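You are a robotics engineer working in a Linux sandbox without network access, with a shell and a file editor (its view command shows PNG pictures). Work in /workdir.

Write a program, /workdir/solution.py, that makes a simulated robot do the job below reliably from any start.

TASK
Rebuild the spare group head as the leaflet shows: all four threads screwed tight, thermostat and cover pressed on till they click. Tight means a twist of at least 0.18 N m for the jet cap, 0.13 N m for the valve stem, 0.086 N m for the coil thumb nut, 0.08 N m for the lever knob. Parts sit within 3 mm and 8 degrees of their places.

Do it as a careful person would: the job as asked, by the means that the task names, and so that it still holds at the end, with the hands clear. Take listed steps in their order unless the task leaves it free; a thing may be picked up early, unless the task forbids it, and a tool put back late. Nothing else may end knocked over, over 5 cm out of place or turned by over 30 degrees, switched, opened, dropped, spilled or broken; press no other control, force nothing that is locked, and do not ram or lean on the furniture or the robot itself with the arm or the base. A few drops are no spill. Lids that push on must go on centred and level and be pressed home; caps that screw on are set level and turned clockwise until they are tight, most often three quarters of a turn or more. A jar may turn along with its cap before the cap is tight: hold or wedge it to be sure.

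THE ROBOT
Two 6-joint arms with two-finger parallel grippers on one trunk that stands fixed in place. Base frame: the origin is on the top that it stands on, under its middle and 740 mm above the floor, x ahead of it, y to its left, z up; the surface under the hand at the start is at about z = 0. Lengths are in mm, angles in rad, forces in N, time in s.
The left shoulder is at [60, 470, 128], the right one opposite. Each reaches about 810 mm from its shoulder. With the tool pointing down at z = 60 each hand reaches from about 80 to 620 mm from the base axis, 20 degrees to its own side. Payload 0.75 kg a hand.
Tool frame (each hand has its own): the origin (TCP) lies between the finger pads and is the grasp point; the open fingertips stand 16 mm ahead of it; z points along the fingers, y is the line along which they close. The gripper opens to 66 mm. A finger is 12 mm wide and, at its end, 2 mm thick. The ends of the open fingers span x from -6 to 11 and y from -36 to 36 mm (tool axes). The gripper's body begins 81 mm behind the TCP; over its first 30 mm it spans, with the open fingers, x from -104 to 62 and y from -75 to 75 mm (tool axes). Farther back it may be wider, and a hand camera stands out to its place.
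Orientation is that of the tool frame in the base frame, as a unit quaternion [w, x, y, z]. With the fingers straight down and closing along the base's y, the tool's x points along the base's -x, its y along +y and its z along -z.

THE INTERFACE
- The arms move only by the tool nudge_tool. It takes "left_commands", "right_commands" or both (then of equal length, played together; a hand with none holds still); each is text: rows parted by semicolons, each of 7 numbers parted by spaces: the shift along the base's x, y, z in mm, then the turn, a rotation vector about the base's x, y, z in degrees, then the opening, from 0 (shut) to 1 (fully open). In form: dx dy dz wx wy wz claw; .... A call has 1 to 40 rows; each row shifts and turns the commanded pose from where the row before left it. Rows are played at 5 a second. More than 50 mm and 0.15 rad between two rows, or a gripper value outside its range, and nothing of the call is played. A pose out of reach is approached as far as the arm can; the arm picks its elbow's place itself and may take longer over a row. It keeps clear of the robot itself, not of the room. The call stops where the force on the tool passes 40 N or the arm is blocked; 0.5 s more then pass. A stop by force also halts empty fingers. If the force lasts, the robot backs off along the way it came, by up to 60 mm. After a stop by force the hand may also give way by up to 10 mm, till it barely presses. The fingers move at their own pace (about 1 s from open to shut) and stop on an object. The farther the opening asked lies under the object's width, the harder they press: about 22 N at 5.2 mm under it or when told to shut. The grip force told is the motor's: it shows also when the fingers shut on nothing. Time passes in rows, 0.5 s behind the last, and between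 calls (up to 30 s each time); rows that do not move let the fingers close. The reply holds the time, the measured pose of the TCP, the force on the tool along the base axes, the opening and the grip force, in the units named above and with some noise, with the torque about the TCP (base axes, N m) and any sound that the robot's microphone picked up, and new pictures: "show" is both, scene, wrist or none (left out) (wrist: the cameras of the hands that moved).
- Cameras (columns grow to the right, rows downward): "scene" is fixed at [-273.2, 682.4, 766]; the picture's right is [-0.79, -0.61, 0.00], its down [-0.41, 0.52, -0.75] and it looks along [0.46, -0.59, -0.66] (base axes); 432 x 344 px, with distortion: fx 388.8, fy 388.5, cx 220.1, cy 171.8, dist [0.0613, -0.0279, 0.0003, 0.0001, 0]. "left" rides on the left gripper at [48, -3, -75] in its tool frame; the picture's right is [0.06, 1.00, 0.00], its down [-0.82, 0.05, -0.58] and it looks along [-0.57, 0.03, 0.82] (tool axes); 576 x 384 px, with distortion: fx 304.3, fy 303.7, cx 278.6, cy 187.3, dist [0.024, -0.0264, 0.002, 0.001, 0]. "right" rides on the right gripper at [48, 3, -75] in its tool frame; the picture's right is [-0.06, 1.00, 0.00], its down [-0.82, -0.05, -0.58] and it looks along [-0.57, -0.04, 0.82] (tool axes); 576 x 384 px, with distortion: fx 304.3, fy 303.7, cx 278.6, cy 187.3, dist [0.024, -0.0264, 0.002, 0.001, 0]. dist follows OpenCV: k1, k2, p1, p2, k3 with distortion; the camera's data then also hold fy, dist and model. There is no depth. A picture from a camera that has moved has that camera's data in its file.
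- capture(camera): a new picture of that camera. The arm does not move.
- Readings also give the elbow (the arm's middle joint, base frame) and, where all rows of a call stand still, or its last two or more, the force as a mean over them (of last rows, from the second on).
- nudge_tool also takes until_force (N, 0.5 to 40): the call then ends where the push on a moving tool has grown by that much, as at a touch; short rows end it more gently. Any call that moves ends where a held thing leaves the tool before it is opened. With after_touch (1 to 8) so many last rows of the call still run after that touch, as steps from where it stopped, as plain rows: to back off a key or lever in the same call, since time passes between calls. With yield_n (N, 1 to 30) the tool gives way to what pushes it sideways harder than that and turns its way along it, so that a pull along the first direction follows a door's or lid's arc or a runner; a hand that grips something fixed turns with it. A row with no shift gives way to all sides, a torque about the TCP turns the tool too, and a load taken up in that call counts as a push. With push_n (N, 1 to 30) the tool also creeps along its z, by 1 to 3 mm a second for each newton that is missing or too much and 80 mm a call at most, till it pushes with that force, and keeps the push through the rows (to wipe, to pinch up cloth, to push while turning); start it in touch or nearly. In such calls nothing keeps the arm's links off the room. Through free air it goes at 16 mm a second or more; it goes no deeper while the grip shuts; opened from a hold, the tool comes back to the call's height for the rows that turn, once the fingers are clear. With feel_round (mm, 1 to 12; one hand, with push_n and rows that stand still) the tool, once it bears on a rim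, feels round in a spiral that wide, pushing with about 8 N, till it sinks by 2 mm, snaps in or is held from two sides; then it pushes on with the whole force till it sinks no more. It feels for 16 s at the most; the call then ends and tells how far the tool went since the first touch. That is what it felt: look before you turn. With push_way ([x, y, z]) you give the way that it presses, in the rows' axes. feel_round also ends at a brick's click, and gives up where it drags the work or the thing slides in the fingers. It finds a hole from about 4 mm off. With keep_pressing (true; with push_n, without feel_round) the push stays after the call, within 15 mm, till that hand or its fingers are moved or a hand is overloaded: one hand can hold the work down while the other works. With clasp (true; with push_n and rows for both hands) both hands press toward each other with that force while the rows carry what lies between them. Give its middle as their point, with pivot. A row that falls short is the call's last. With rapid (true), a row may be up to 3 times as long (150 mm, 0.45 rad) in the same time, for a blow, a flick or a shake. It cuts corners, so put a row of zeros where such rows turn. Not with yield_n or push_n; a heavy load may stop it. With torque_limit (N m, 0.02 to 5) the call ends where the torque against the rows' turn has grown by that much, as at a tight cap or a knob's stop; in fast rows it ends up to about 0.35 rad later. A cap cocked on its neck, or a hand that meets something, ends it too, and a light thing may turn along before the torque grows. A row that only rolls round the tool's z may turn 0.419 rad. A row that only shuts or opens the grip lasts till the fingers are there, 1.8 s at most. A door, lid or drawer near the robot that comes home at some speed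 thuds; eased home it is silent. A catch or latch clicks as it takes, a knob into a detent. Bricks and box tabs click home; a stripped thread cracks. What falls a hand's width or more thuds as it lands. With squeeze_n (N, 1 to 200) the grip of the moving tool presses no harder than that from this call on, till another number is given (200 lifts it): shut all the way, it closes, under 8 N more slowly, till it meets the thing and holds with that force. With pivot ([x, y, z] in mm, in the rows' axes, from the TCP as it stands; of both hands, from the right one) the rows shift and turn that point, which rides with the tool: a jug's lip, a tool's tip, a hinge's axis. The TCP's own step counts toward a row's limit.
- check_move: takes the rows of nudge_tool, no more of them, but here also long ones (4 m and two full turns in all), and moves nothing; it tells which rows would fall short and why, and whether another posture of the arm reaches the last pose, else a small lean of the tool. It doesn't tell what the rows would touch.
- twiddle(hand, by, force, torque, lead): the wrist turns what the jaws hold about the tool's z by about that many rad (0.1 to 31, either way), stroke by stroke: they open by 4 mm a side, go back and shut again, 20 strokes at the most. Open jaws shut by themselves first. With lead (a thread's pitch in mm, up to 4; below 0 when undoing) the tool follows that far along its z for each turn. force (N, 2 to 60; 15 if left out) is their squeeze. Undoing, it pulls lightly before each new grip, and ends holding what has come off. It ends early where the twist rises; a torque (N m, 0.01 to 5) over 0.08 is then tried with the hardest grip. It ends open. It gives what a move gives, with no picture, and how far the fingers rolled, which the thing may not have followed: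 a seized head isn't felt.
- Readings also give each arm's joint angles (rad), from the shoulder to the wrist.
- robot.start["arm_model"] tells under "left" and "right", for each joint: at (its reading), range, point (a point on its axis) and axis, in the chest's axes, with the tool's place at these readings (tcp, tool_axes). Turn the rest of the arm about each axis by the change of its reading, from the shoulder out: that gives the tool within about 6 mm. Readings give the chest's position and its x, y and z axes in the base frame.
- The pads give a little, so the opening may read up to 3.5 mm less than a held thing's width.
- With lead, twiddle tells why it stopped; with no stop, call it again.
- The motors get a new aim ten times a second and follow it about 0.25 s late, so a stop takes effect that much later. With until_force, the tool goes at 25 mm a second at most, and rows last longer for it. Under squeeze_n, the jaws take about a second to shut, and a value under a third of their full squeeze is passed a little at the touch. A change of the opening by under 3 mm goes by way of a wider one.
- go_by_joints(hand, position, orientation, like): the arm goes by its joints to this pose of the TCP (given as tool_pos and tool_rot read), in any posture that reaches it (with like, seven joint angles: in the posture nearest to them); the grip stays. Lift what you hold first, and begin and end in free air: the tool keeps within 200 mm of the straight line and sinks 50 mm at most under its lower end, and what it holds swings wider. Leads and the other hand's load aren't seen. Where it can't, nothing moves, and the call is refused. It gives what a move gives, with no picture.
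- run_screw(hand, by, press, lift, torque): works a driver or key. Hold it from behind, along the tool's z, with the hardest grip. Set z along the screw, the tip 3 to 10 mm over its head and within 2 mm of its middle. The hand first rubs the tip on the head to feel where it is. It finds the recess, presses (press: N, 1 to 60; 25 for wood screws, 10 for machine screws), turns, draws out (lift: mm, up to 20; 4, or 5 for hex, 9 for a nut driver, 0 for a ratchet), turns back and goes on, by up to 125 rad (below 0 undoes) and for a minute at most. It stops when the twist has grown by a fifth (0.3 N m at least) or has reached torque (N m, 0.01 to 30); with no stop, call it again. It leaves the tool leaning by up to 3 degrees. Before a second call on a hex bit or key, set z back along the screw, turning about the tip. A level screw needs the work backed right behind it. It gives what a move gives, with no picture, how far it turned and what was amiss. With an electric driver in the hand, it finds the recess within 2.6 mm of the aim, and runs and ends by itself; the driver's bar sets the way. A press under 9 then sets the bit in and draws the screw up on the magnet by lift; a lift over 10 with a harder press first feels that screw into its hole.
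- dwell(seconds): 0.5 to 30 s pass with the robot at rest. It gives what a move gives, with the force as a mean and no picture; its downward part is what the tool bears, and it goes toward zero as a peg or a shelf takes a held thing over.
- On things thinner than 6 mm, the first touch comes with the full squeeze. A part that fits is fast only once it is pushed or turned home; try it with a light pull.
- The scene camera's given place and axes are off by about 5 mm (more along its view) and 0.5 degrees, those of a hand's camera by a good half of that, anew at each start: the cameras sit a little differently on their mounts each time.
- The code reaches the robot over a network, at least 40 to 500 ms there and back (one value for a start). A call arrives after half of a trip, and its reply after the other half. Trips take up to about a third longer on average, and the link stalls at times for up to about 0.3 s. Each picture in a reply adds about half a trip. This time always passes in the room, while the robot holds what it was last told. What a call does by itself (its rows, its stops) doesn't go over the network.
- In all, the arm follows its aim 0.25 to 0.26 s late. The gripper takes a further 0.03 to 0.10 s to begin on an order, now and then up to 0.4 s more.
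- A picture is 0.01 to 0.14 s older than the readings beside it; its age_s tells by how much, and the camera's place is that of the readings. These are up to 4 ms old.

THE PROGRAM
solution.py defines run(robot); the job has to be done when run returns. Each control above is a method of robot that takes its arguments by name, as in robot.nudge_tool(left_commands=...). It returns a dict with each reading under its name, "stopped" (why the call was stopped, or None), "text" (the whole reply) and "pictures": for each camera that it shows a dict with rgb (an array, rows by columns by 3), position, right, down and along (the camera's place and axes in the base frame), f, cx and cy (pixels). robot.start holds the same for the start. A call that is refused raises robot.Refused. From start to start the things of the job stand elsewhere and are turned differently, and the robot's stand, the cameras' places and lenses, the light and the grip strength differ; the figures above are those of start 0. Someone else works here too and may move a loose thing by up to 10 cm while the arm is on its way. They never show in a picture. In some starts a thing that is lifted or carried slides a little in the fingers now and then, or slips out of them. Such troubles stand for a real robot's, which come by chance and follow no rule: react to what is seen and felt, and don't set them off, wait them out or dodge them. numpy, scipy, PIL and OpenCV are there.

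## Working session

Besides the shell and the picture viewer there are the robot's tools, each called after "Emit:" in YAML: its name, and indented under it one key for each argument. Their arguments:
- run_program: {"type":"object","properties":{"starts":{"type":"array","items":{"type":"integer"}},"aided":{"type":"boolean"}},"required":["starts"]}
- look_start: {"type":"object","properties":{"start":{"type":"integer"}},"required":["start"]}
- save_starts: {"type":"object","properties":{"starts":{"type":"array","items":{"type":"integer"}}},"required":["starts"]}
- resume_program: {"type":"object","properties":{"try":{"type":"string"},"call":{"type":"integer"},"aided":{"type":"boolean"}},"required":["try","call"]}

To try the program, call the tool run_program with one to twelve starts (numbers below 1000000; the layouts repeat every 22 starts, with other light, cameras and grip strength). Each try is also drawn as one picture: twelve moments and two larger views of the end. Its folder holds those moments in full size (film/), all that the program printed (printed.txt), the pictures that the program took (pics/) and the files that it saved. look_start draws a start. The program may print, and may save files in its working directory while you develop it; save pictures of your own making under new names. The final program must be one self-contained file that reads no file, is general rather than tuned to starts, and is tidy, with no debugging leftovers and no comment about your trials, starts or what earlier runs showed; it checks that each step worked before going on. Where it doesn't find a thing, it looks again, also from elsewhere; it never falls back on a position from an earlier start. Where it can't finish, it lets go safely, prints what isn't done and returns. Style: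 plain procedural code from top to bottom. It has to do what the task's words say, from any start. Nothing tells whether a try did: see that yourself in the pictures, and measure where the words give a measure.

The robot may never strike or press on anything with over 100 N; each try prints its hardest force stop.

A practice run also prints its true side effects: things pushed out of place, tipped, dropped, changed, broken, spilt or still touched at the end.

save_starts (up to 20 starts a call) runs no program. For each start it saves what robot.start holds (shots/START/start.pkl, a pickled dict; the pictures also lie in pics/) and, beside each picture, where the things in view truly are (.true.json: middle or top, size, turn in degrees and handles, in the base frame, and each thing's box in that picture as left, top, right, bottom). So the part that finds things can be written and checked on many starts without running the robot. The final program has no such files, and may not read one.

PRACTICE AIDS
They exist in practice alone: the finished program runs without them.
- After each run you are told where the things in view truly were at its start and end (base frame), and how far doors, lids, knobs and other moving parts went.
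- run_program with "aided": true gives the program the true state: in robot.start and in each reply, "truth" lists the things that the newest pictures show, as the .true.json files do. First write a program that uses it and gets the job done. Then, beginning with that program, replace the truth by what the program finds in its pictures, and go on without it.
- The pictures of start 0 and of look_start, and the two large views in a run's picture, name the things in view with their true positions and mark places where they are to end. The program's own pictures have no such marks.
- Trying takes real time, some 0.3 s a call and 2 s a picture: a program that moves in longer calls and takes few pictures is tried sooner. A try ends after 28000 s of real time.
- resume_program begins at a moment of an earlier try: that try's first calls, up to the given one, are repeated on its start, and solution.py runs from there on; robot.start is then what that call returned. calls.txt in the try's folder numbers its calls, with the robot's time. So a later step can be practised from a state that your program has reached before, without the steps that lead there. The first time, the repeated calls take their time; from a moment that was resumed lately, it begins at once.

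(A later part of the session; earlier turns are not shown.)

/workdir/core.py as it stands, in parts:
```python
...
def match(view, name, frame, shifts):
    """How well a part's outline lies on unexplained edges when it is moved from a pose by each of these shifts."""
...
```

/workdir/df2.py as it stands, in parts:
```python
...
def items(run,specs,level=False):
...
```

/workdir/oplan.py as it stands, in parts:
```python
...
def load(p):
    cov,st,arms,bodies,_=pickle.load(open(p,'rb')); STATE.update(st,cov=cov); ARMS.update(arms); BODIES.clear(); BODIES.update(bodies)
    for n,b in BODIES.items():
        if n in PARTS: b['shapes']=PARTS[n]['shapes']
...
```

```bash
cd /workdir; cat osr.py; cat ocache.py; cat lv.sh; ls runs/024_start59 | head -20; ls runs/024_start59/pics | wc -l
```

```text
# offline harness for search_round on the look pickles of a run
import pickle,glob,re,sys,time,numpy as np,core
from core import *
np.set_printoptions(suppress=True,precision=2,linewidth=200)
def _where(n):
    if n is None: return np.eye(4)
    h=n.split()[0]
    if h in HANDS: return ARMS[h]['angles'][n!=h]
    return BODIES[n]['pose']
def _dep(n):
    r=np.zeros((6,6))
    if n is not None and BODIES[n]['at'] is not None: r[:,BODIES[n]['at']]=adjoint(_where(n))
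    return r
def _correct(ch):
    for b in BODIES.values():
        if b['at'] is not None: b['pose']=b['pose']@pose(*ch[b['at']].reshape(2,3))
core.where=_where; core.dependence=_dep; core.correct=_correct; where=_where
def rounds(run):
    looks={}; out=[]; absent=set()
    for l in open('runs/%s/log.txt'%run):
        m=re.match(r' LOOK (\d+) call (\d+)',l)
        if m: looks[int(m.group(2))]='runs/%s/look%03d.pkl'%(run,int(m.group(1)))
        if l.startswith('== find'): looks={}
        m=re.match(r'## Unfinished: the ([a-z ]+) is nowhere',l)
        if m: absent=absent|{m.group(1)}
        m=re.match(r'  SR (\w+) ([a-z ]+) \[(.*?)\] (\w+) -> (\S+) at \[(.*?)\] tilt (\d+) axis \[(.*?)\] t(\d+) cpu \d+ (.*)',l)
        if m:
            h,n,c,k,q,p,t,ax,T,tr=m.groups(); f=lambda s:np.array(s.split(),float)
            out.append(dict(run=run,i=len(out),hand=h,name=n,centre=f(c),near=k=='near',q=float(q),foot=f(p),axis=f(ax),truth=eval(tr),files=list(looks.values()),absent=absent)); looks={}
    return out
def setup(R):
    Ds=[pickle.load(open(f,'rb')) for f in R['files']]; D=Ds[-1]; BODIES.clear(); ARMS.clear()
    STATE.update(cov=np.eye(6)*1e-10,random=np.random.default_rng(0),strayed=set(),clicked=set())
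    for n,p in D['poses'].items(): BODIES[n]=dict(pose=p,parent=D['parents'][n],at=None,shapes=[] if n in R['absent'] else PARTS[n]['shapes'] if n in PARTS else dict(head=HEAD,mat=MAT).get(n,[]))
    BODIES[R['name']].update(at=slice(0,6),shapes=[],parent=None)
    for h in HANDS: ARMS[h]=dict(opening=66,offsets=0,angles=(D['poses'][h],D['poses'][h+' camera']))
    views=[]; h=R['hand']; a='mat' if R['centre'][1]>130 else 'head'
    for d in Ds:
        T=D['poses'][a]@inv(d['poses'][a]); ARMS[h]['angles']=(T@d['poses'][h],T@d['poses'][h+' camera'])
        v=make_view(h,d['view']); views.append(explain(v))
    return views
def frame_of(R):
    z=R['axis']/norm(R['axis']); v=np.cross([0,0,1],z); return pose(R['foot'],v/(norm(v)+1e-9)*np.arccos(z[2]) if norm(v)>1e-3 else (np.pi*(z[2]<0),0,0))
def tile(view,n,r=42,dots=True,S=220):
    ARMS[view['hand']]['angles']=view['angles']; own=checked_edges(view,[n]); u,v=pixels(view,place(inv(view['eye']),middle_of(n))).astype(int)
    u,v=np.clip(u,0,575),np.clip(v,0,383)
    im=cv2.copyMakeBorder(view['rgb'][...,::-1],r,r,r,r,0); im=cv2.resize(im[v:v+2*r,u:u+2*r],(S,S),interpolation=cv2.INTER_CUBIC); s=S/2/r
    if dots:
        for p,g in zip(own['spots'],own['gain']): cv2.circle(im,tuple(((p-(u-r,v-r)+.5)*s).astype(int)),1,(0,255,0) if g>0 else (255,0,255),-1)
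    return im
if __name__=='__main__':
    rows=[]
    for a in sys.argv[1:]:
        run,name,i=a.split(':'); R=[r for r in rounds(run) if r['name'].split()[-1]==name and r['near']][int(i)] if i[0]!='f' else [r for r in rounds(run) if r['name'].split()[-1]==name and not r['near']][int(i[1:])]
        V=setup(R); n=R['name']; q=refine(n,V,frame_of(R),spread(1,1,3,30)); print(a,R['q'],round(q,2),R['foot'],[round(showing(v,n)[0],2) for v in V if ARMS[v['hand']].update(angles=v['angles']) is None])
        V=(V*3)[:3]; rows.append(np.hstack([tile(v,n,22+int(max(TOP[n],2*CORNERS[n][:,0].max())*.6),d) for v in V for d in(0,1)]))
    cv2.imwrite('v/a.png',np.vstack(rows))
# run search_round offline on logged rounds; keep every refined candidate with its label
import osr; from osr import *
def truth_of(R):
    n=R['name']; T=R['truth']
    if n=='jet': T=[t for t in T if 'brass' in t[0]]
    if n=='jet cap': T=[t for t in T if t[0]=='jet cap']
    if 'seal' in n or 'heater' in n:
        others=[middle_of(m) for m in PARTS if m!=n and m.split()[-1]==n.split()[-1]]
        T=[t for t in T if min(norm(np.subtract(t[1],o)) for o in others)>14]
    return T[0] if T else None
def label(n,T):
    d=norm(middle_of(n)-T[1]); a,b=tilt(where(n))/DEG,T[2]
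    if PARTS[n].get('alike'): a,b=min(a,180-a),min(b,180-b)
    return 'F' if d>22 else 'T' if d<14 and abs(a-b)<15 else 'P'
def offline(F,N):
    """a logged far round and the near round after it"""
    V=setup(dict(N or F,files=F['files']+(N['files'] if N else []))); n=F['name']; T=truth_of(N or F); k=len(F['files']); log=[]
    if T is None: return None
    feed=[V[:k],V[k:]]
    def gather(name,centre,d):
        BODIES[name].update(shapes=[],parent=None); v=feed.pop(0)
        return v if d>200 or N and norm(centre-N['centre'])<30 else []
    ch=core.choose
    def choose(*a): q=ch(*a); log.append('%.2f%s %s/%.0f'%(q,label(n,T),middle_of(n).round().astype(int).tolist(),tilt(where(n))/DEG)); return q
    core.gather=gather; core.choose=choose
    try: core.examine(n,F['centre'])
    finally: core.choose=ch
    return '%s %-13s T%s/%s d%3.0f old %.2f %s | '%(F['run'][-2:],n,[int(x) for x in T[1]],T[2],norm(F['centre'][:2]-T[1][:2]),F['q'],N and '%.2f'%N['q'])+' | '.join(log)
if __name__=='__main__':
    i,m=map(int,sys.argv[1:3]); todo=[]
    for d in sorted(glob.glob('runs/%s*'%sys.argv[3])):
        Rs=rounds(d[5:]); seen=[]
        for F,N in zip(Rs,Rs[1:]+[None]):
            N=N if N and N['near'] and N['files'] else None
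            if F['near'] or not F['files'] or not F['truth'] or (sys.argv[4:] and not any(a in F['name'] for a in sys.argv[4:])): continue
            if N or min(norm(F['centre'][:2]-t[1][:2]) for t in F['truth'])<110 and len(seen)%2:
                if not any(s['name']==F['name'] and norm(s['centre']-F['centre'])<15 for s in seen): todo.append((F,N))
            seen.append(F)
    print(len(todo))
    for F,N in todo[i::m]: print(str(offline(F,N)).replace(', ',','),flush=True)
#!/bin/bash
# compact log view: lv.sh RUN [from-pattern] [extra grep]
f=/workdir/runs/$1/log.txt
sed -n "/${2:-.}/,\$p" $f | grep -E "^==|^   !|truth|LO |PR |LOOK|Trouble|Error|END|grasp|NOTE${3:+|$3}" | sed -E 's/ +/ /g; s/\[ /[/g; s/\{\}//; s/(LO [0-9]+\.[0-9])[0-9]+/\1/; s/-> True at//' | cut -c1-${W:-170}
calls.pkl
calls.txt
ck0011.pkl
ck0016.pkl
ck0028.pkl
ck0031.pkl
ck0037.pkl
ck0040.pkl
ck0044.pkl
ck0051.pkl
ck0056.pkl
ck0135.pkl
ck0137.pkl
ck0144.pkl
ck0151.pkl
ck0156.pkl
ck0219.pkl
ck0222.pkl
ck0227.pkl
ck0250.pkl
236
```

```bash
cd /workdir && grep -n "SR \|DROP\|##" runs/024_start56/log.txt | sed -n '6,20p' | cut -c1-230; grep -n "SR \|DROP\|##" runs/024_start59/log.txt | tail -12 | cut -c1-230
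```

```text
124:  SR left first heater [139.33 230.75  26.12] near -> 0.31 at [139.4  230.44   8.  ] tilt 2 axis [0.01 0.03 1.  ] t209 cpu 109 [('heater cartridge', [124.0, 344.0, 27.0], 0), ('heater cartridge', [143.0, 230.0, 27.0], 0)]
155:## DONE first heater t270
168:DROP thermostat row 9 of 14 from [124.06  40.35 110.2 ]
169:## Trouble: dropped on purpose  call 65 t292
191:  SR left thermostat [123.91  40.24  62.  ] far -> 0.00 at [218.89  12.54  23.1 ] tilt 90 axis [0. 1. 0.] t315 cpu 138 [('safety thermostat', [-5.0, 208.0, 18.0], 0)]
209:  SR left thermostat [160.  60.  62.] far -> 0.00 at [119.56 189.33   7.93] tilt 0 axis [-0. -0.  1.] t354 cpu 159 [('safety thermostat', [-5.0, 208.0, 18.0], 0)]
231:  SR left thermostat [40. 60.  0.] far -> -0.13 at [-48.5   66.44  15.97] tilt 93 axis [-0.01 -1.   -0.05] t394 cpu 179 [('safety thermostat', [-5.0, 208.0, 18.0], 0)]
252:  SR right thermostat [160. -70.   8.] far -> -0.13 at [205.23  52.07  67.03] tilt 76 axis [ 0.03 -0.97  0.25] t432 cpu 198 [('safety thermostat', [-5.0, 208.0, 18.0], 0)]
269:  SR right thermostat [ 40. -70.   0.] far -> 0.00 at [  -7.3  -149.14    7.72] tilt 93 axis [ 0.03  1.   -0.06] t466 cpu 217 [('safety thermostat', [-5.0, 208.0, 18.0], 0)]
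288:  SR left thermostat [160. 190.   8.] far -> -0.09 at [119.56 136.17   5.74] tilt 81 axis [-0.22 -0.96  0.15] t505 cpu 237 [('safety thermostat', [-5.0, 208.0, 18.0], 0)]
308:  SR left thermostat [280.  60.   0.] far -> 0.00 at [125.55  39.93  62.14] tilt 0 axis [-0. -0.  1.] t540 cpu 255 [('safety thermostat', [-5.0, 208.0, 18.0], 0)]
325:  SR right thermostat [  -6.98 -138.96    0.  ] far -> -0.03 at [  -7.48 -148.45    7.39] tilt 92 axis [ 0.06  1.   -0.03] t575 cpu 271 [('safety thermostat', [-5.0, 208.0, 18.0], 0)]
326:## Unfinished: the thermostat is nowhere to be seen  call 98 t575
343:DROP probe row 6 of 11 from [128.17 109.65 105.62]
344:## Trouble: dropped on purpose  call 111 t618
555:  SR left spring [ 91.67 170.09  14.07] near -> 0.27 at [ 91.62 170.18   7.77] tilt 1 axis [-0.    0.01  1.  ] t758 cpu 258 [('valve spring', [100.0, 171.0, 15.0], 0)]
586:## DONE spring t807
598:DROP thermostat row 10 of 15 from [115.98   6.56 111.48]
599:## Trouble: dropped on purpose  call 322 t827
621:  SR left thermostat [115.92   6.53  62.  ] far -> 0.01 at [188.45  45.32  63.77] tilt 2 axis [0.01 0.03 1.  ] t851 cpu 289 [('safety thermostat', [170.0, 222.0, 16.0], 90)]
639:  SR left thermostat [160.  60.  62.] far -> 0.00 at [118.56 162.59  23.1 ] tilt 90 axis [0.88 0.48 0.  ] t891 cpu 310 [('safety thermostat', [170.0, 222.0, 16.0], 90)]
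660:  SR right thermostat [160. -70.   8.] far -> -0.08 at [107.18   6.87  66.71] tilt 89 axis [ 0.98 -0.21  0.02] t929 cpu 328 [('safety thermostat', [170.0, 222.0, 16.0], 90)]
679:  SR left thermostat [40. 60.  0.] far -> -0.04 at [95.92 92.43  6.97] tilt 90 axis [-1.   -0.08 -0.01] t968 cpu 348 [('safety thermostat', [170.0, 222.0, 16.0], 90)]
700:  SR right thermostat [ 40. -70.   0.] far -> -0.03 at [ -16.63 -162.36    6.87] tilt 89 axis [-0.01  1.    0.02] t1001 cpu 365 [('safety thermostat', [170.0, 222.0, 16.0], 90)]
718:  SR left thermostat [280.  60.   0.] far -> 0.12 at [366.19 102.27  10.34] tilt 92 axis [ 0.05  1.   -0.03] t1034 cpu 380 [('safety thermostat', [170.0, 222.0, 16.0], 90)]
739:  SR left thermostat [366.68 112.46  10.03] near -> 0.11 at [366.52 122.64  11.55] tilt 90 axis [-0.08 -1.    0.  ] t1061 cpu 403 [('safety thermostat', [170.0, 222.0, 16.0], 90)]
746:## Unfinished: the thermostat is out of reach  call 353 t1084
```

```bash
cd /workdir && export OPENBLAS_NUM_THREADS=1 && python3 osr.py 024_start62:thermostat:0 024_start68:thermostat:0 024_start59:strainer:0 024_start60:strainer:0 024_start66:jet:0 024_start66:cap:0
```

```text
024_start62:thermostat:0 0.24 0.24 [158.46 106.88  10.77] [np.float64(0.14), np.float64(0.33), np.float64(0.05)]
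024_start68:thermostat:0 0.34 0.28 [129.4  113.35   0.88] [np.float64(0.38), np.float64(0.08), np.float64(0.29)]
024_start59:strainer:0 0.23 0.2 [131.26 137.84  -0.64] [np.float64(0.23), np.float64(0.01), np.float64(0.07)]
024_start60:strainer:0 0.31 0.28 [ 58.02 259.65   7.66] [np.float64(0.28), np.float64(0.23), np.float64(0.19)]
024_start66:jet:0 0.01 -0.01 [113.92  31.1   66.32] [np.float64(0.01), np.float64(0.14), np.float64(-0.09)]
024_start66:cap:0 0.38 0.36 [ 60.02 368.16  20.94] [np.float64(0.29), np.float64(0.34), np.float64(0.16)]
```

View /workdir/v/a.png

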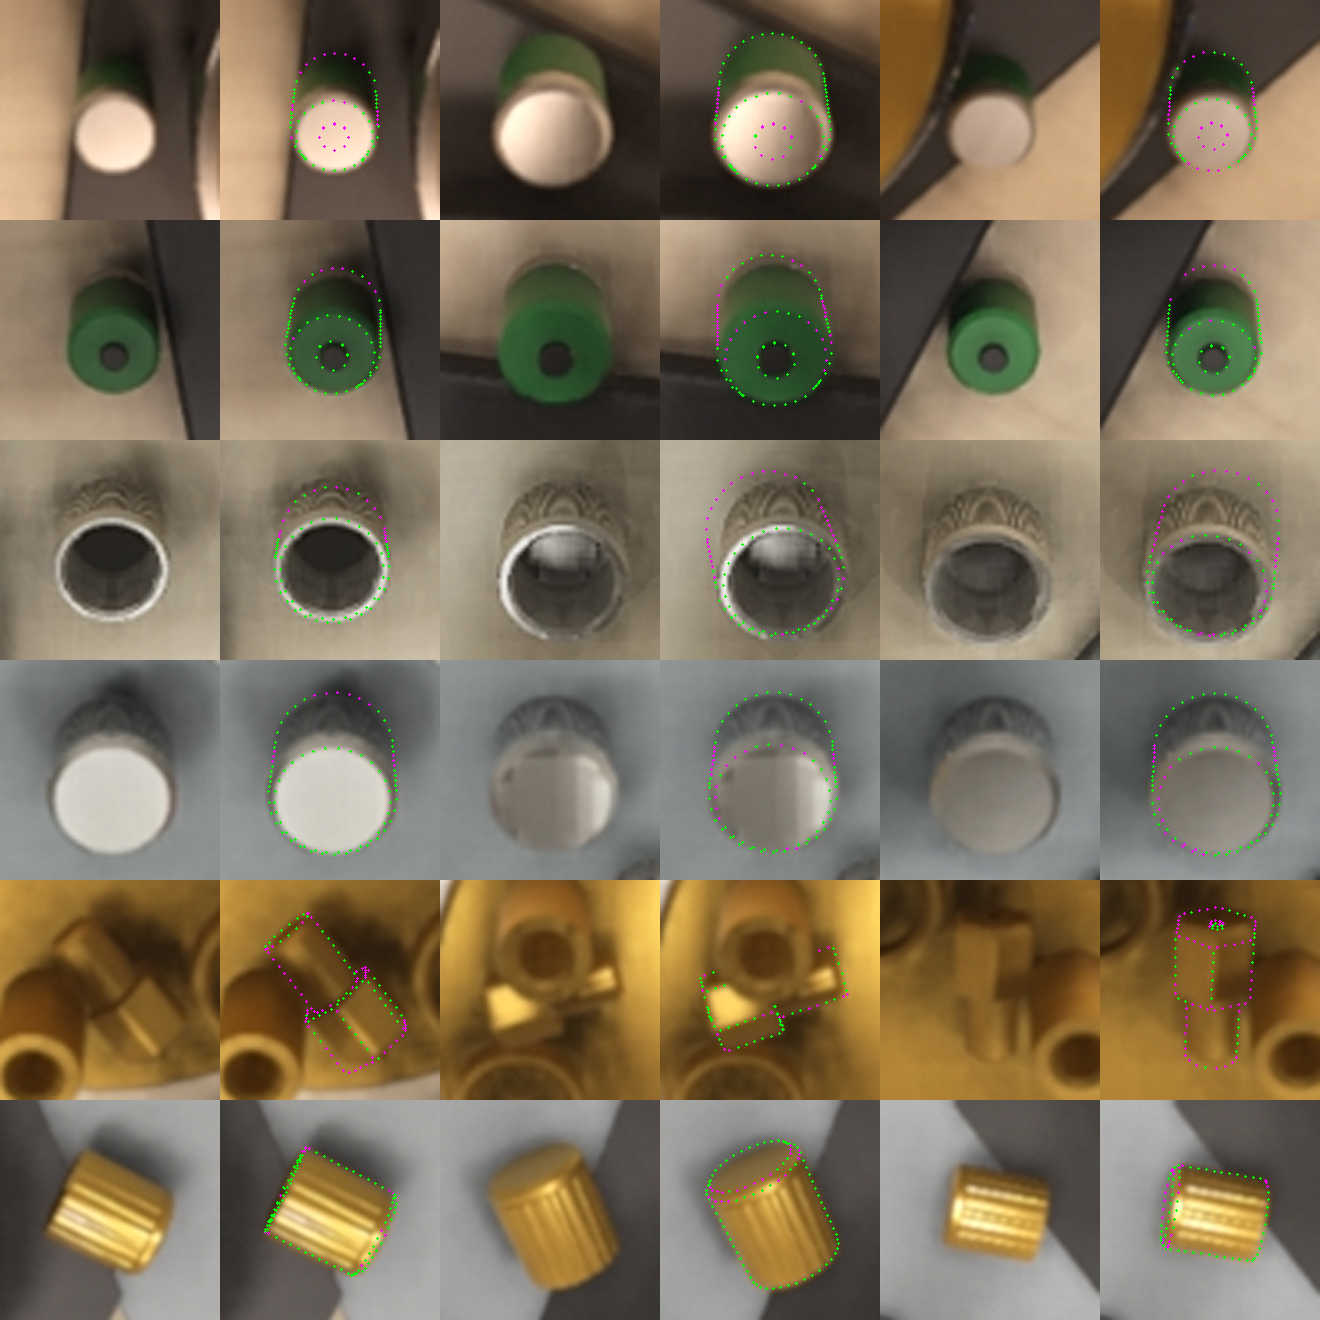

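```bash
cd /workdir && awk '/== bring strainer/{n++} n>=3' runs/024_start59/log.txt | sed -n '1,140p' | grep -vE " st t| TR " | sed -E 's/ +/ /g; s/\[ /[/g' | cut -c1-170 | sed -n '1,100p'
```

```text
== bring strainer call 151 t 380
 grasp turn 0 lean 0 checks 7 swing -0
== pick left strainer call 151 t 380
 LOOK 58 call 152 strainer 0.55/75
 shows 0.21 (0.23)
 155 fingers 0.0 -> 15.2 F32.7
== insert left strainer call 156 t 423
 LOOK 59 call 157 head 0.64/406 jet 0.42/53 strainer 0.57/64 [2.21 0.03 20.24] [0.43 0.05]
 truth mesh strainer [28.95 -1.05 115. ] tilt 179 yaw 16.0 [107.0, 123.0] est [28.6 -1.23 113.46] {}
 shows 0.25 (0.23)
 LOOK 60 call 158 head 0.60/416 jet 0.46/35 strainer 0.57/62 [2.21 0.05 20.2 ] [0.43 0.08]
 truth mesh strainer [29.84 -2.14 101. ] tilt 179 yaw 18.0 [93.0, 109.0] est [29.96 -1.5 99.76] {}
 shows 0.20 (0.18)
 159 l LU t431 -> True at [0.76 0.07 90.76] tilt [-0.11 0.36] -++00+ w15.1 F[0.5, -1.7, 0.7]
 160 l LO 11.756679333705918 t433 -> True at [0.05 -0.04 82.36] tilt [0.72 0.49] -+0-+0 w15.1 F[-1.0, 2.6, 6.6]
 161 l PR 4 t434 -> True at [0.24 0.08 82.42] tilt [0.65 0.5 ] 0++--- w15.1 F[-0.3, 1.1, 11.1]
 LOOK 61 call 162 head 0.56/418 jet 0.42/9 strainer 0.58/63 [2.24 0.08 20.2 ] [0.35 0.08]
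 truth mesh strainer [30.04 -0.16 92. ] tilt 180 yaw 18.0 [84.0, 100.0] est [29.65 0.23 90.33] {}
 shows 0.18 (0.19)
 LOOK 62 call 164 head 0.58/417 jet 0.45/29 strainer 0.61/63 [2.24 0.11 20.23] [0.3 0.04]
 truth mesh strainer [29.15 0.94 101. ] tilt 179 yaw 19.0 [93.0, 109.0] est [29.34 1.48 99.27] {}
 shows 0.21 (0.18)
 170 l LU t446 -> True at [0.79 0.04 93.29] tilt [-0.34 -0.24] --+0-0 w15.1 F[0.7, -3.5, 1.3]
 171 l LO 14.288647664489787 t448 -> True at [-0.84 0.14 82.07] tilt [0.86 0.08] 0+0-0+ w15.1 F[-1.3, 0.0, 12.1]
 172 l PR 4 t449 -> True at [-0.7 0.14 82.01] tilt [0.81 0.07] 0++0-0 w15.1 F[1.4, -0.9, 12.2]
 LOOK 63 call 173 head 0.54/415 strainer 0.59/62 [2.24 0.13 20.26] [0.26 0.04]
 truth mesh strainer [29.05 -0.05 92. ] tilt 180 yaw 19.0 [84.0, 100.0] est [28.48 0.11 90.19] {}
 shows 0.16 (0.11)
 LOOK 64 call 175 head 0.58/417 jet 0.45/37 strainer 0.62/62 [2.24 0.15 20.27] [0.22 -0.01]
 truth mesh strainer [30.04 -0.16 103. ] tilt 179 yaw 20.0 [94.0, 111.0] est [30.32 0.43 101.11] {}
 shows 0.24 (0.21)
 179 l LU t458 -> True at [0.26 -0.03 90.99] tilt [-0.35 0.08] 0---00 w15.1 F[-0.1, 0.4, -2.1]
 180 l LO 11.98634041392556 t460 -> True at [0.41 0.37 82.52] tilt [0.48 0.01] 0+-00+ w15.1 F[0.0, 1.5, 6.1]
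 181 l PR 4 t461 -> True at [0.47 0.36 82.43] tilt [0.47 0.01] 0++0-0 w15.1 F[0.3, 1.1, 9.4]
 LOOK 65 call 182 head 0.55/422 jet 0.40/10 strainer 0.62/61 [2.26 0.16 20.28] [0.17 -0.04]
 truth mesh strainer [30.04 -0.16 92. ] tilt 179 yaw 20.0 [84.0, 100.0] est [29.64 0.34 90.41] {}
 shows 0.20 (0.20)
 LOOK 66 call 184 head 0.59/417 jet 0.49/40 strainer 0.59/61 [2.24 0.17 20.3 ] [0.18 -0.05]
 truth mesh strainer [31.04 -0.26 102. ] tilt 179 yaw 20.0 [94.0, 110.0] est [30.99 -0.25 100.77] {}
 shows 0.24 (0.17)
 188 l LU t471 -> True at [0.88 0.18 92.22] tilt [-0.3 -0.02] ---00- w15.1 F[0.3, -1.4, -0.8]
 189 l LO 13.219026113122922 t473 -> True at [0.56 0.15 82.41] tilt [0.88 0.16] -+0-0- w15.1 F[-0.3, 2.4, 2.8]
 190 l PR 4 t474 -> True at [0.97 0.23 82.33] tilt [0.76 0.13] 0++--0 w15.1 F[-1.0, -2.2, 13.3]
 LOOK 67 call 191 head 0.56/422 jet 0.37/11 strainer 0.64/61 [2.25 0.18 20.3 ] [0.14 -0.07]
 truth mesh strainer [30.04 -0.16 92. ] tilt 180 yaw 20.0 [84.0, 100.0] est [30.09 0.25 90.32] {}
 shows 0.21 (0.17)
 LOOK 68 call 193 head 0.58/422 strainer 0.59/61 [2.25 0.19 20.31] [0.13 -0.08]
 truth mesh strainer [31.04 -0.26 102. ] tilt 179 yaw 20.0 [94.0, 110.0] est [30.65 0.48 100.44] {}
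 shows 0.22 (0.18)
 197 l LU t484 -> True at [1.26 -0.85 94.28] tilt [-0.7 -0.14] +0+-0- w15.1 F[1.2, -3.9, -0.7]
 198 l LO 15.275924792753457 t486 -> True at [-0.55 -1.62 82.37] tilt [0.63 0.07] ++0-+0 w14.9 F[0.1, 0.6, 6.1]
 199 l PR 4 t487 -> True at [-0.55 -1.62 82.29] tilt [0.64 0.07] 0++--0 w14.9 F[0.4, -0.5, 11.1]
 LOOK 69 call 200 head 0.55/420 jet 0.42/3 strainer 0.61/58 [2.25 0.2 20.33] [0.1 -0.1]
 truth mesh strainer [28.84 -2.04 92. ] tilt 180 yaw 20.0 [84.0, 100.0] est [28.66 -1.53 90.3 ] {}
 shows 0.14 (0.16)
 LOOK 70 call 202 head 0.57/422 jet 0.42/37 strainer 0.58/58 [2.25 0.21 20.33] [0.09 -0.13]
 truth mesh strainer [30.15 0.84 104. ] tilt 179 yaw 20.0 [95.0, 112.0] est [29.94 0.97 102.11] {}
 shows 0.19 (0.17)
 208 l LU t499 -> True at [1.26 0.99 92.26] tilt [-0.64 -0.1 ] --+--0 w14.9 F[-0.4, -2.7, 0.1]
 209 l LO 13.255201410202503 t501 -> True at [0.49 1.67 82.27] tilt [0.47 -0.01] 0++-00 w14.9 F[-0.8, 0.7, 10.5]
 210 l PR 4 t502 -> True at [0.64 1.75 82.21] tilt [0.42 -0.01] 0++0-0 w14.9 F[-0.1, -0.2, 11.7]
 LOOK 71 call 211 head 0.55/423 jet 0.28/14 strainer 0.59/58 [2.25 0.21 20.33] [0.07 -0.13]
 truth mesh strainer [30.15 0.84 92. ] tilt 179 yaw 20.0 [84.0, 100.0] est [29.7 1.72 90.22] {}
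 shows 0.14 (0.17)
 LOOK 72 call 213 head 0.57/421 jet 0.40/29 strainer 0.56/58 [2.25 0.22 20.34] [0.06 -0.14]
 truth mesh strainer [29.05 -0.05 102. ] tilt 179 yaw 19.0 [94.0, 110.0] est [29.1 0.77 100.2 ] {}
 shows 0.14 (0.10)
 215 l LU t510 -> True at [-0.1 -0.36 92.79] tilt [-0.15 -0.05] --+0-- w14.9 F[0.4, -3.2, -0.7]
 216 l LO 13.790054394623994 t512 -> True at [-0.48 0.05 82.08] tilt [0.79 0.02] -+00+- w14.9 F[0.0, 1.3, 8.0]
 217 l PR 4 t513 -> True at [-0.14 0.08 81.96] tilt [0.7 0.04] 0++0-0 w14.9 F[0.2, 1.0, 12.9]
== release left strainer call 219 t 515
 220 fingers 23.0 -> 23.4 F0.1
 222 fingers 60.0 -> 60.6 F0.0
 LOOK 73 call 222 head 0.62/474 strainer 0.41/75
 truth mesh strainer [31.04 -0.26 92. ] tilt 180 yaw 12.0 [84.0, 100.0] est [29.06 0.09 82.4 ] {}
 shows 0.00 LOOSE 0.34 [0.11 -1.31 9.11 -4.3 0.54 -0.01]
== bring strainer call 222 t 519
 grasp turn 0 lean 0 checks 1 swing 0
== pick left strainer call 222 t 519
 LOOK 74 call 223 head 0.67/417 jet 0.26/11 strainer 0.74/74
 truth mesh strainer [31.04 -0.26 92. ] tilt 180 yaw 12.0 [84.0, 100.0] est [29.48 0.14 92.23] {}
 shows 0.32 (0.27)
 226 fingers 0.0 -> 15.1 F32.8
== insert left strainer call 227 t 531
 LOOK 75 call 228 head 0.63/411 jet 0.35/53 strainer 0.58/61 [1.79 -0.2 21.64] [-0.04 -0.03]
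 truth mesh strainer [30.04 -0.16 111. ] tilt 177 yaw -7.0 [103.0, 120.0] est [30. -0.01 110.02] {}
 shows 0.21 (0.26)
 LOOK 76 call 229 head 0.58/405 jet 0.33/32 strainer 0.53/61 [1.64 -0.18 21.76] [0.25 -0.06]
 truth mesh strainer [30.04 -0.16 100. ] tilt 177 yaw -10.0 [92.0, 109.0] est [30.43 0.18 98.68] {}
 shows 0.17 (0.18)
 231 l LU t539 -> True at [0.56 0.3 88.44] tilt [-0.31 -0.24] 0++00- w15.1 F[1.1, -0.2, 1.0]
 232 l LO 9.435174594804863 t541 -> True at [-0.41 0.16 82.92] tilt [0.38 -0.16] 0+0000 w15.1 F[0.2, -1.1, 8.6]
 233 l PR 4 t542 -> True at [-0.13 0.04 82.78] tilt [0.32 -0.16] 0+++-0 w15.1 F[1.0, -0.3, 11.4]
 LOOK 77 call 234 head 0.56/423 strainer 0.55/61 [1.62 -0.17 21.8 ] [0.24 -0.05]
 truth mesh strainer [29.05 -0.05 92. ] tilt 177 yaw -9.0 [84.0, 101.0] est [29.12 -0.1 90.62] {}
 shows 0.19 (0.24)
 LOOK 78 call 236 head 0.59/409 strainer 0.53/61 [1.54 -0.18 21.88] [0.34 0.02]
 truth mesh strainer [31.04 -0.26 102. ] tilt 178 yaw -8.0 [94.0, 110.0] est [30.53 -0.45 100.51] {}
 shows 0.19 (0.24)
 240 l LU t551 -> True at [0.57 0.4 91.62] tilt [-0.34 -0.07] +--+0+ w15.1 F[0.0, -1.9, -1.1]
```

```bash
cd /workdir && sed -n '/== insert left strainer call 227/,/DONE strainer/p' <(sed -E 's/ +/ /g; s/\[ /[/g' runs/024_start59/log.txt) | tail -22 | cut -c1-170; echo; sed -n '/== bring thermostat/,/Unfinished/p' <(sed -E 's/ +/ /g; s/\[ /[/g' runs/024_start62/log.txt) | grep -E "^==|PR |LO |!|shows|truth" | tail -32 | cut -c1-150
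```

```text
 242 l PR 4 t554 -> True at [0.59 -0.18 82.4 ] tilt [0.5 0.11] 0++00+ w15.1 F[0.8, -1.1, 13.8]
 LOOK 79 call 243 head 0.56/413 jet 0.24/11 strainer 0.59/59 [1.55 -0.17 21.89] [0.25 0.02]
 truth mesh strainer [30.04 -0.16 92. ] tilt 178 yaw -8.0 [84.0, 100.0] est [30.14 -0.1 90.31] {}
 shows 0.20 (0.20)
 244 l st t558 z102.2 err 0.27 -0.12 -4.40 rot 1.0 0.1 0.0 lead 0+-0++ w15.0 F[-1.4, 3.9, -1.8]
 245 l st t559 z91.0 err 0.34 -1.79 2.48 rot -0.3 -0.1 -0.2 lead 0-+0-+ w15.0 F[1.2, -5.3, 0.4]
 LOOK 80 call 245 head 0.61/402 strainer 0.58/58 [1.52 -0.15 21.92] [0.26 0.01]
 truth mesh strainer [31.04 -0.26 103. ] tilt 179 yaw -7.0 [95.0, 111.0] est [31.19 0.09 101.32] {}
 shows 0.21 (0.22)
 246 l st t561 z89.0 err -0.04 -0.50 0.28 rot -0.3 -0.1 -0.4 lead 0-+00+ w15.0 F[0.3, -4.5, 1.2]
 246 l LU t561 -> True at [0.5 -0.09 89.28] tilt [-0.29 -0.05] 0-+00+ w15.0 F[0.3, -4.5, 1.2]
 247 l LO 10.282641654757938 t562 -> True at [-0.09 -0.67 82.09] tilt [0.49 0.26] 0+0-00 w15.0 F[-0.3, 0.5, 4.6]
 248 l PR 4 t564 -> True at [0.06 -0.59 81.95] tilt [0.45 0.25] 0++--0 w15.0 F[-0.1, -1.0, 11.9]
 249 l st t565 z72.5 err 0.10 -1.99 7.15 rot -0.8 0.0 -0.1 lead -++--+ w14.7 F[-0.3, -1.2, 15.8]
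== release left strainer call 250 t 566
 251 fingers 23.0 -> 23.4 F0.0
 252 l st t568 z110.1 err -0.25 1.14 -0.70 rot 0.3 0.0 -0.0 lead 0--00- w23.4 F[0.1, 0.6, -2.8]
 253 fingers 60.0 -> 60.4 F0.1
 LOOK 81 call 253 head 0.64/466 strainer 0.43/75
 truth mesh strainer [30.04 -0.16 92. ] tilt 180 yaw 7.0 [84.0, 100.0] est [29.24 -0.16 82.32] {}
 shows 0.08 (0.16)
## DONE strainer t569

 153 l PR 8 t575 -> True at [1.9 1.01 62.14] tilt [0.26 -0.22] 0+++00 w14.6 F[1.3, -0.4, 13.3]
 154 l PR 12 t577 -> True at [1.88 0.96 61.98] tilt [0.01 -0.22] 0+++00 w14.6 F[0.3, 0.2, 15.5]
 155 l PR 16 t579 -> True at [1.86 0.94 61.9 ] tilt [-0.22 -0.22] 0+++00 w14.6 F[1.2, -2.4, 21.7]
 156 l PR 20 t581 -> True at [1.46 0.95 60.56] tilt [-0.45 -0.19] 0+++00 w14.6 F[1.6, -5.1, 25.1]
 157 l PR 24 t584 -> True at [1.47 0.91 60.5 ] tilt [-0.86 -0.32] 0++++- w14.6 F[1.7, -2.9, 26.8]
== release left thermostat call 158 t 585
 truth safety thermostat [18.55 -37.33 72. ] tilt 180 yaw -38.0 [62.0, 82.0] est [16.75 -37.68 73.29] {}
 shows 0.13 (0.09)
== bring thermostat call 161 t 590
== pick left thermostat call 161 t 590
 truth safety thermostat [18.55 -37.33 72. ] tilt 180 yaw -38.0 [62.0, 82.0] est [16.91 -37.68 73.16] {}
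 shows 0.10 (0.12)
== insert left thermostat call 166 t 603
 truth safety thermostat [18.67 -38.33 96. ] tilt 179 yaw -38.0 [85.0, 106.0] est [17.68 -38.14 96.8 ] {}
 shows 0.08 (0.09)
 truth safety thermostat [17.68 -38.45 80. ] tilt 179 yaw -38.0 [70.0, 90.0] est [16.48 -37.94 81.27] {}
 shows 0.02 (0.05)
 169 l LO 9.066770560181041 t612 -> True at [0.49 0.69 66.99] tilt [0.4 0.1] -++0+- w14.8 F[0.8, -0.6, 4.9]
 170 l PR 4 t614 -> True at [0.68 0.95 65.27] tilt [0.52 0.18] 0++0-0 w14.8 F[0.3, -2.6, 2.6]
 truth safety thermostat [17.55 -37.46 74. ] tilt 179 yaw -38.0 [64.0, 84.0] est [16.89 -37.18 75.03] {}
 shows 0.02 (0.02)
 truth safety thermostat [16.68 -38.57 85. ] tilt 179 yaw -38.0 [75.0, 95.0] est [15.98 -37.79 85.95] {}
 shows 0.00 (0.08)
 175 l LO 15.6412228389718 t624 -> True at [1.5 0.74 62.94] tilt [1.01 0.07] ++0000 w14.8 F[0.1, 3.1, 1.9]
 177 l PR 8 t626 -> True at [1.14 0.65 62.63] tilt [-0.52 -0.26] +++00- w14.8 F[1.3, -1.1, 14.3]
 178 l PR 12 t628 -> True at [1.09 0.42 62.38] tilt [-0.7 -0.21] 0+++0+ w14.8 F[-0.6, -0.2, 18.5]
 179 l PR 16 t630 -> True at [0.98 0.52 62.35] tilt [-1.09 -0.23] 0++0+0 w14.8 F[0.9, -4.2, 21.4]
 180 l PR 20 t633 -> True at [0.69 0.95 60.33] tilt [-1.31 -0.33] 0++-++ w14.8 F[0.2, -5.8, 23.9]
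 181 l PR 24 t635 -> True at [0.9 0.98 60.18] tilt [-1.57 -0.44] 0++-00 w14.8 F[-0.3, -5.8, 31.5]
== release left thermostat call 182 t 636
 truth safety thermostat [17.55 -37.46 72. ] tilt 180 yaw -38.0 [62.0, 82.0] est [16.47 -37.31 72.84] {}
 shows 0.18 (0.28)
```

```bash
cd /workdir && sed -n '/== set_down left valve stem/,/does not show/p' <(sed -E 's/ +/ /g; s/\[ /[/g' runs/024_start69/log.txt) | sed -n '/== bring/,$p' | cut -c1-170; echo; sed -n '/== bring valve stem call 2[01]/,/did not get/p' <(sed -E 's/ +/ /g; s/\[ /[/g' runs/024_start67/log.txt) | cut -c1-170 | head -40
```

```text
== bring valve stem call 51 t 266
 grasp turn 179 lean 50 checks 7 swing -90
== pick left valve stem call 51 t 266
 53 l TR t308 z58.0 err 1.52 0.88 0.15 rot 0.2 0.2 0.0 lead -+++-- w45.9 F[0.9, 0.0, 1.7]
 LOOK 37 call 53 valve_stem 0.75/138
 shows 0.33 (0.36)
 54 l st t311 z43.0 err -1.33 0.48 -0.54 rot 0.2 0.0 0.1 lead ++++0- w25.8 F[0.1, -0.2, 0.0]
 55 l st t312 z18.6 err -0.17 -0.63 -0.13 rot 0.0 -0.1 -1.0 lead ++00-0 w25.8 F[0.6, 0.7, 1.9]
 56 fingers 0.0 -> 15.3 F31.6
 57 l st t315 z36.2 err -0.10 1.26 -2.61 rot 0.3 0.2 1.0 lead --0+++ w15.3 F[2.4, -0.9, -1.8]
== insert left valve stem call 57 t 315
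 58 l TR t322 z122.1 err -2.92 1.35 1.13 rot 0.0 -0.3 -0.5 lead 0+-+++ w15.3 F[-2.1, 4.0, -1.9]
 LOOK 38 call 58 head 0.71/277 valve_stem 0.75/132 [-18.09 0.19 29.99] [43.68 -0.32]
 truth valve stem [-26.15 -3.43 153. ] tilt 1 yaw -179.0 [122.0, 183.0] est [-27.61 -3.35 153.18] {}
 shows 0.39 (0.39)
 59 l st t325 z109.1 err 0.24 0.46 1.48 rot 0.1 -0.3 -0.0 lead -++0-- w15.3 F[0.7, -0.3, 1.9]
 LOOK 39 call 59 head 0.72/299 valve_stem 0.72/131 [-18.15 0.2 30.02] [43.72 -0.31]
 truth valve stem [-25.01 0.54 140. ] tilt 1 yaw -178.0 [109.0, 170.0] est [-26.11 0.15 140.14] {}
 shows 0.35 (0.36)
 65 l LU t333 -> False at [0.82 -0.46 106.57] tilt [0.27 -0.48] -+-00- w15.3 F[-1.7, 2.8, -0.7]
 66 l LO 9.57003321844229 t335 -> True at [0.33 -0.46 99.21] tilt [1.16 0.03] -+000- w15.3 F[-2.4, 4.0, -0.3]
 67 l st t338 z68.6 err 3.89 -1.29 6.43 rot -0.4 0.2 0.5 lead +++--- w15.3 F[1.5, 1.3, 7.8]
== release left valve stem call 68 t 339
 69 fingers 23.4 -> 23.6 F0.1
 70 l st t342 z169.1 err 0.86 -0.03 -0.36 rot -0.0 0.1 -0.4 lead +--+0+ w23.6 F[-0.6, 0.2, -2.3]
 71 fingers 60.0 -> 60.3 F0.0
 LOOK 40 call 71 head 0.76/565 valve_stem 0.07/133
 truth valve stem [-18.1 26.31 91. ] tilt 52 yaw -174.0 [60.0, 121.0] est [-25.46 -0.06 99.78] {}
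 shows -0.22 (-0.13)
## Trouble: the valve stem does not show in its place call 71 t344

== bring valve stem call 213 t 1232
 grasp none left 6
 grasp turn 90 lean 90 checks 10 swing 51
== pick left valve stem call 213 t 1232
 214 l TR t1265 z61.5 err 1.34 -2.26 0.97 rot -0.4 -0.1 -0.1 lead 0++0-0 w66.0 F[1.4, -0.2, 0.8]
 LOOK 158 call 214 valve_stem 0.70/172
 shows 0.28 (0.29)
 215 l st t1268 z46.5 err -1.47 -0.85 0.02 rot -0.0 -0.1 -0.2 lead 0++0-- w66.0 F[1.1, -0.5, 1.2]
 216 l st t1269 z19.1 err -0.38 -1.90 2.56 rot -0.2 0.1 -0.4 lead -++--+ w66.0 F[-2.4, -0.6, 3.6]
 217 l st t1270 z18.8 err -1.25 -1.44 0.87 rot -0.3 0.2 -0.4 lead -++--+ w66.0 F[-2.7, -4.3, 3.3]
 218 l st t1272 z27.8 err -1.59 2.70 -3.51 rot 1.0 0.2 0.1 lead -+--++ w66.0 F[-3.0, 1.5, 0.5]
 219 l st t1273 z19.1 err -1.91 -1.42 -0.40 rot -0.4 0.4 0.1 lead -++-0+ w66.0 F[-4.5, -4.3, 5.0]
 220 l st t1274 z27.8 err -1.21 1.39 -4.05 rot 0.8 0.3 0.2 lead -+--++ w66.0 F[-4.4, 1.2, -0.9]
 221 l st t1276 z19.1 err -0.98 -2.72 1.03 rot -0.3 0.4 0.3 lead -++--+ w66.0 F[-6.2, -4.4, 4.6]
 222 l st t1277 z18.8 err -0.81 -2.38 0.31 rot -0.3 0.4 -0.1 lead -++-0+ w66.0 F[-4.3, -7.4, 5.4]
 223 l st t1278 z27.8 err -1.44 0.92 -4.06 rot 0.6 0.5 0.2 lead ----++ w66.0 F[-6.4, -3.6, -4.7]
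 224 l st t1279 z19.1 err -1.20 -1.08 4.65 rot -0.9 0.4 0.3 lead -00-0+ w66.0 F[-5.5, -6.4, 1.3]
 225 l st t1280 z18.8 err -1.08 -1.32 4.26 rot -1.6 0.3 0.2 lead -0+--- w66.0 F[-5.1, -5.3, 4.8]
 226 l st t1281 z27.8 err 0.61 1.47 2.42 rot -0.3 0.1 0.0 lead -+--+- w66.0 F[-5.1, 3.3, -0.3]
## Trouble: the fingers did not get round the valve stem call 226 t1281
```

```bash
cd /workdir && cat > slips.py <<'E'
import glob,pickle,numpy as np,sys
def calls(d):
    with open(d+'/calls.pkl','rb') as f:
        while 1:
            try: yield pickle.load(f)
            except EOFError: return
tot=0
for d in sorted(glob.glob('runs/01[5-9]*')+glob.glob('runs/02*')):
    try: C=list(calls(d))
    except Exception: continue
    log=open(d+'/log.txt').read().split('\n')
    marks=[(int(l.split('call')[1].split()[0]),l[3:].split('  call')[0]) for l in log if l.startswith('== ')]
    for i,(n,c,k,r,a) in enumerate(C):
        if 'left the tool' in (r['stopped'] or ''):
            m=[x for x in marks if x[0]<n][-1][1]; h='left' if 'left_commands' in k else 'right'
            if 'drop' in m or '021' in d: continue
            rows=len(k.get(h+'_commands','').split(';')); w=m.split()[-1]
            j=max(x for x in range(i) if C[x][2].get('squeeze_n')==200)
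            T=None
            for n2,c2,k2,r2,a2 in C[i+1:i+14]:
                for x in r2.get('truth') or []:
                    if w in x['name'] and T is None and not(w=='jet' and 'cap' in x['name']) and w not in('seal','heater'): T=(x['centre'],x['tilt'])
            H=[x['centre'] for cc in C[:i] for x in cc[3].get('truth') or [] if 'spare' in x['name']]
            print(d[5:],m,'rows',rows,'dt %.1f since grip %.1f'%(r['clock']-C[i-1][3]['clock'],r['clock']-C[j][3]['clock']),'from',np.round(C[j][3][h+'_tool_pos']).astype(int),'stop',np.round(r[h+'_tool_pos']).astype(int),'->',T,'head',H[-1][:2] if H else '')
E
python3 slips.py | sed -E 's/ +/ /g; s/\.0,/,/g; s/\.0\]/]/g'
```

```text
017_start0 insert left valve seal rows 16 dt 2.7 since grip 3.9 from [ 11 185 30] stop [ 77 114 116] -> None head [143, 5]
017_start5 insert left valve stem rows 15 dt 3.2 since grip 4.5 from [ 53 189 28] stop [139 70 138] -> ([78, 177, 38], 0) head [167, -7]
018_start6 insert left lever knob rows 2 dt 2.4 since grip 43.1 from [259 215 49] stop [132 -45 159] -> None head [137, 42]
022_start13 insert left coil rows 20 dt 2.2 since grip 3.5 from [192 337 43] stop [191 318 181] -> ([157, 339, 23], 90) head [157, -18]
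022_start13 insert left thumb nut rows 15 dt 2.6 since grip 3.9 from [195 216 27] stop [182 140 162] -> None head [157, -18]
022_start14 insert left lever knob rows 29 dt 2.6 since grip 3.9 from [249 210 40] stop [246 192 180] -> None head [167, -13]
022_start15 insert right cover rows 18 dt 2.4 since grip 3.7 from [ 51 -230 47] stop [ 53 -221 190] -> None head [165, 11]
022_start18 insert left plunger rows 18 dt 2.5 since grip 3.7 from [ 68 298 38] stop [ 96 227 149] -> ([67, 299, 26], 25) head [166, 16]
022_start5 insert left second heater rows 22 dt 4.5 since grip 5.8 from [114 338 44] stop [203 19 174] -> None head [167, -7]
022_start5 insert left second heater rows 11 dt 1.3 since grip 2.6 from [205 13 89] stop [203 11 134] -> None head [167, -7]
022_start5 insert left second heater rows 11 dt 1.3 since grip 2.6 from [208 13 88] stop [207 12 137] -> None head [168, -6]
022_start5 insert left second heater rows 11 dt 1.3 since grip 2.6 from [206 15 89] stop [206 13 139] -> None head [168, -6]
022_start5 insert left second heater rows 11 dt 1.3 since grip 2.5 from [208 15 90] stop [208 14 136] -> None head [169, -5]
022_start5 insert left second heater rows 11 dt 1.3 since grip 2.5 from [208 16 90] stop [208 15 137] -> None head [169, -4]
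022_start5 insert left second heater rows 11 dt 1.3 since grip 2.5 from [209 16 87] stop [208 13 130] -> None head [170, -4]
022_start5 insert left second heater rows 11 dt 1.5 since grip 2.7 from [210 17 86] stop [209 17 151] -> None head [170, -3]
022_start8 insert left jet cap rows 22 dt 4.5 since grip 5.7 from [ 45 328 30] stop [146 -23 141] -> ([49, 33, 14], 90) head [169, -17]
023_start45 set_down left valve stem rows 2 dt 1.0 since grip 5.2 from [260 318 34] stop [262 320 54] -> ([255, 302, 18], 99) head [147, 15]
023_start51 insert left washer rows 12 dt 3.0 since grip 4.2 from [178 142 18] stop [172 66 165] -> ([145, 156, 7], 31) head [173, 14]
024_start67 insert left plunger rows 40 dt 2.3 since grip 3.7 from [148 130 23] stop [144 135 140] -> ([122, 147, 6], 90) head [147, 15]
024_start67 set_down left valve stem rows 20 dt 2.5 since grip 3.8 from [ 70 105 31] stop [ 99 147 143] -> ([77, 52, 21], 100) head [147, 15]
024_start67 set_down left valve stem rows 21 dt 5.5 since grip 6.8 from [74 48 34] stop [252 317 57] -> ([260, 318, 19], 100) head [147, 15]
024_start69 set_down left coil rows 2 dt 0.9 since grip 11.0 from [132 132 34] stop [262 310 56] -> ([255, 303, 23], 90) head [155, 22]
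```

```bash
cd /workdir && cat > endz.py <<'E'
import glob,re,collections,numpy as np
S=collections.defaultdict(list)
for d in sorted(glob.glob('runs/018*')+glob.glob('runs/02[2-9]*')):
    last=None
    for l in open(d+'/log.txt'):
        m=re.match(r'  \d+ \w st t\d+ z(\S+) err +(\S+) +(\S+) +(\S+) rot',l)
        if m: last=[float(x) for x in m.groups()]
        m=re.match(r'== release \w+ ([a-z ]+?)  call',l)
        if m: S[m.group(1)].append((last[3],np.hypot(last[1],last[2]),d[5:].replace('_start','s')))
for n,v in S.items():
    z=np.array([x[0] for x in v]); a=np.array([x[1] for x in v]); v.sort()
    print('%-14s n%3d z: min %.1f med %.1f p90 %.1f  xy med %.1f max %.1f  top'%(n,len(v),z.min(),np.median(z),np.quantile(z,.9),np.median(a),a.max()),[(round(x[0],1),x[2]) for x in v[-4:]])
E
python3 endz.py
```

```text
jet seal       n 26 z: min 1.1 med 2.1 p90 3.0  xy med 0.6 max 1.1  top [(2.8, '023s48'), (3.2, '018s5'), (3.5, '018s3'), (3.8, '022s5')]
valve seal     n 26 z: min 0.8 med 1.9 p90 2.5  xy med 0.7 max 1.3  top [(2.5, '022s10'), (2.6, '018s11'), (2.7, '018s5'), (2.8, '022s17')]
jet            n 29 z: min -0.1 med 0.7 p90 1.3  xy med 0.8 max 1.2  top [(1.3, '018s5'), (1.5, '022s12'), (2.1, '018s0'), (2.4, '023s54')]
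strainer       n 33 z: min -0.6 med 1.4 p90 5.4  xy med 1.1 max 3.2  top [(6.1, '018s6'), (6.3, '022s12'), (7.2, '024s59'), (8.5, '024s59')]
jet cap        n 25 z: min -3.9 med 1.8 p90 2.8  xy med 0.5 max 1.2  top [(2.7, '018s6'), (2.8, '018s1'), (2.9, '022s19'), (3.3, '018s10')]
plunger        n 27 z: min 0.2 med 0.8 p90 1.5  xy med 0.9 max 1.5  top [(1.5, '022s16'), (1.6, '023s55'), (2.2, '018s3'), (2.7, '024s67')]
spring         n 32 z: min -1.8 med 0.8 p90 1.9  xy med 1.7 max 3.9  top [(2.0, '018s9'), (3.5, '018s10'), (3.6, '018s3'), (4.6, '018s4')]
valve stem     n 29 z: min 0.9 med 1.3 p90 2.5  xy med 0.4 max 4.1  top [(2.3, '024s57'), (3.7, '022s5'), (4.1, '022s4'), (6.4, '024s69')]
first heater   n 27 z: min 0.8 med 1.3 p90 1.6  xy med 0.9 max 1.5  top [(1.6, '018s0'), (1.6, '024s56'), (1.7, '023s50'), (2.3, '018s7')]
second heater  n 21 z: min 0.6 med 1.4 p90 1.7  xy med 0.5 max 0.7  top [(1.6, '018s4'), (1.7, '018s6'), (1.8, '022s18'), (2.1, '022s17')]
thermostat     n 34 z: min -1.8 med 1.6 p90 2.5  xy med 1.6 max 2.7  top [(2.5, '022s19'), (2.6, '024s62'), (2.6, '023s50'), (3.1, '018s0')]
probe          n 26 z: min 0.4 med 1.3 p90 2.3  xy med 0.9 max 1.3  top [(2.2, '024s62'), (2.5, '024s68'), (2.5, '018s7'), (2.7, '023s50')]
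coil           n 29 z: min -2.5 med 1.2 p90 1.7  xy med 0.7 max 4.6  top [(1.7, '023s51'), (2.0, '022s13'), (2.2, '023s45'), (11.5, '024s69')]
washer         n 32 z: min -1.5 med 1.9 p90 2.5  xy med 0.4 max 2.2  top [(2.5, '018s0'), (2.8, '018s5'), (3.9, '023s51'), (7.0, '022s17')]
thumb nut      n 23 z: min 1.1 med 1.8 p90 2.1  xy med 0.4 max 2.1  top [(2.0, '023s47'), (2.1, '018s1'), (2.1, '018s6'), (2.2, '018s5')]
jacket         n 23 z: min -0.6 med 1.8 p90 4.0  xy med 1.5 max 3.1  top [(3.9, '018s9'), (4.0, '018s2'), (4.2, '018s5'), (4.2, '024s58')]
lever knob     n 25 z: min -5.7 med 2.1 p90 3.1  xy med 0.5 max 2.6  top [(3.0, '024s63'), (3.2, '024s57'), (3.4, '022s4'), (3.5, '022s10')]
cover          n 22 z: min 1.3 med 2.9 p90 4.0  xy med 0.7 max 1.9  top [(3.6, '018s5'), (4.0, '018s9'), (4.4, '022s14'), (5.0, '023s46')]
```

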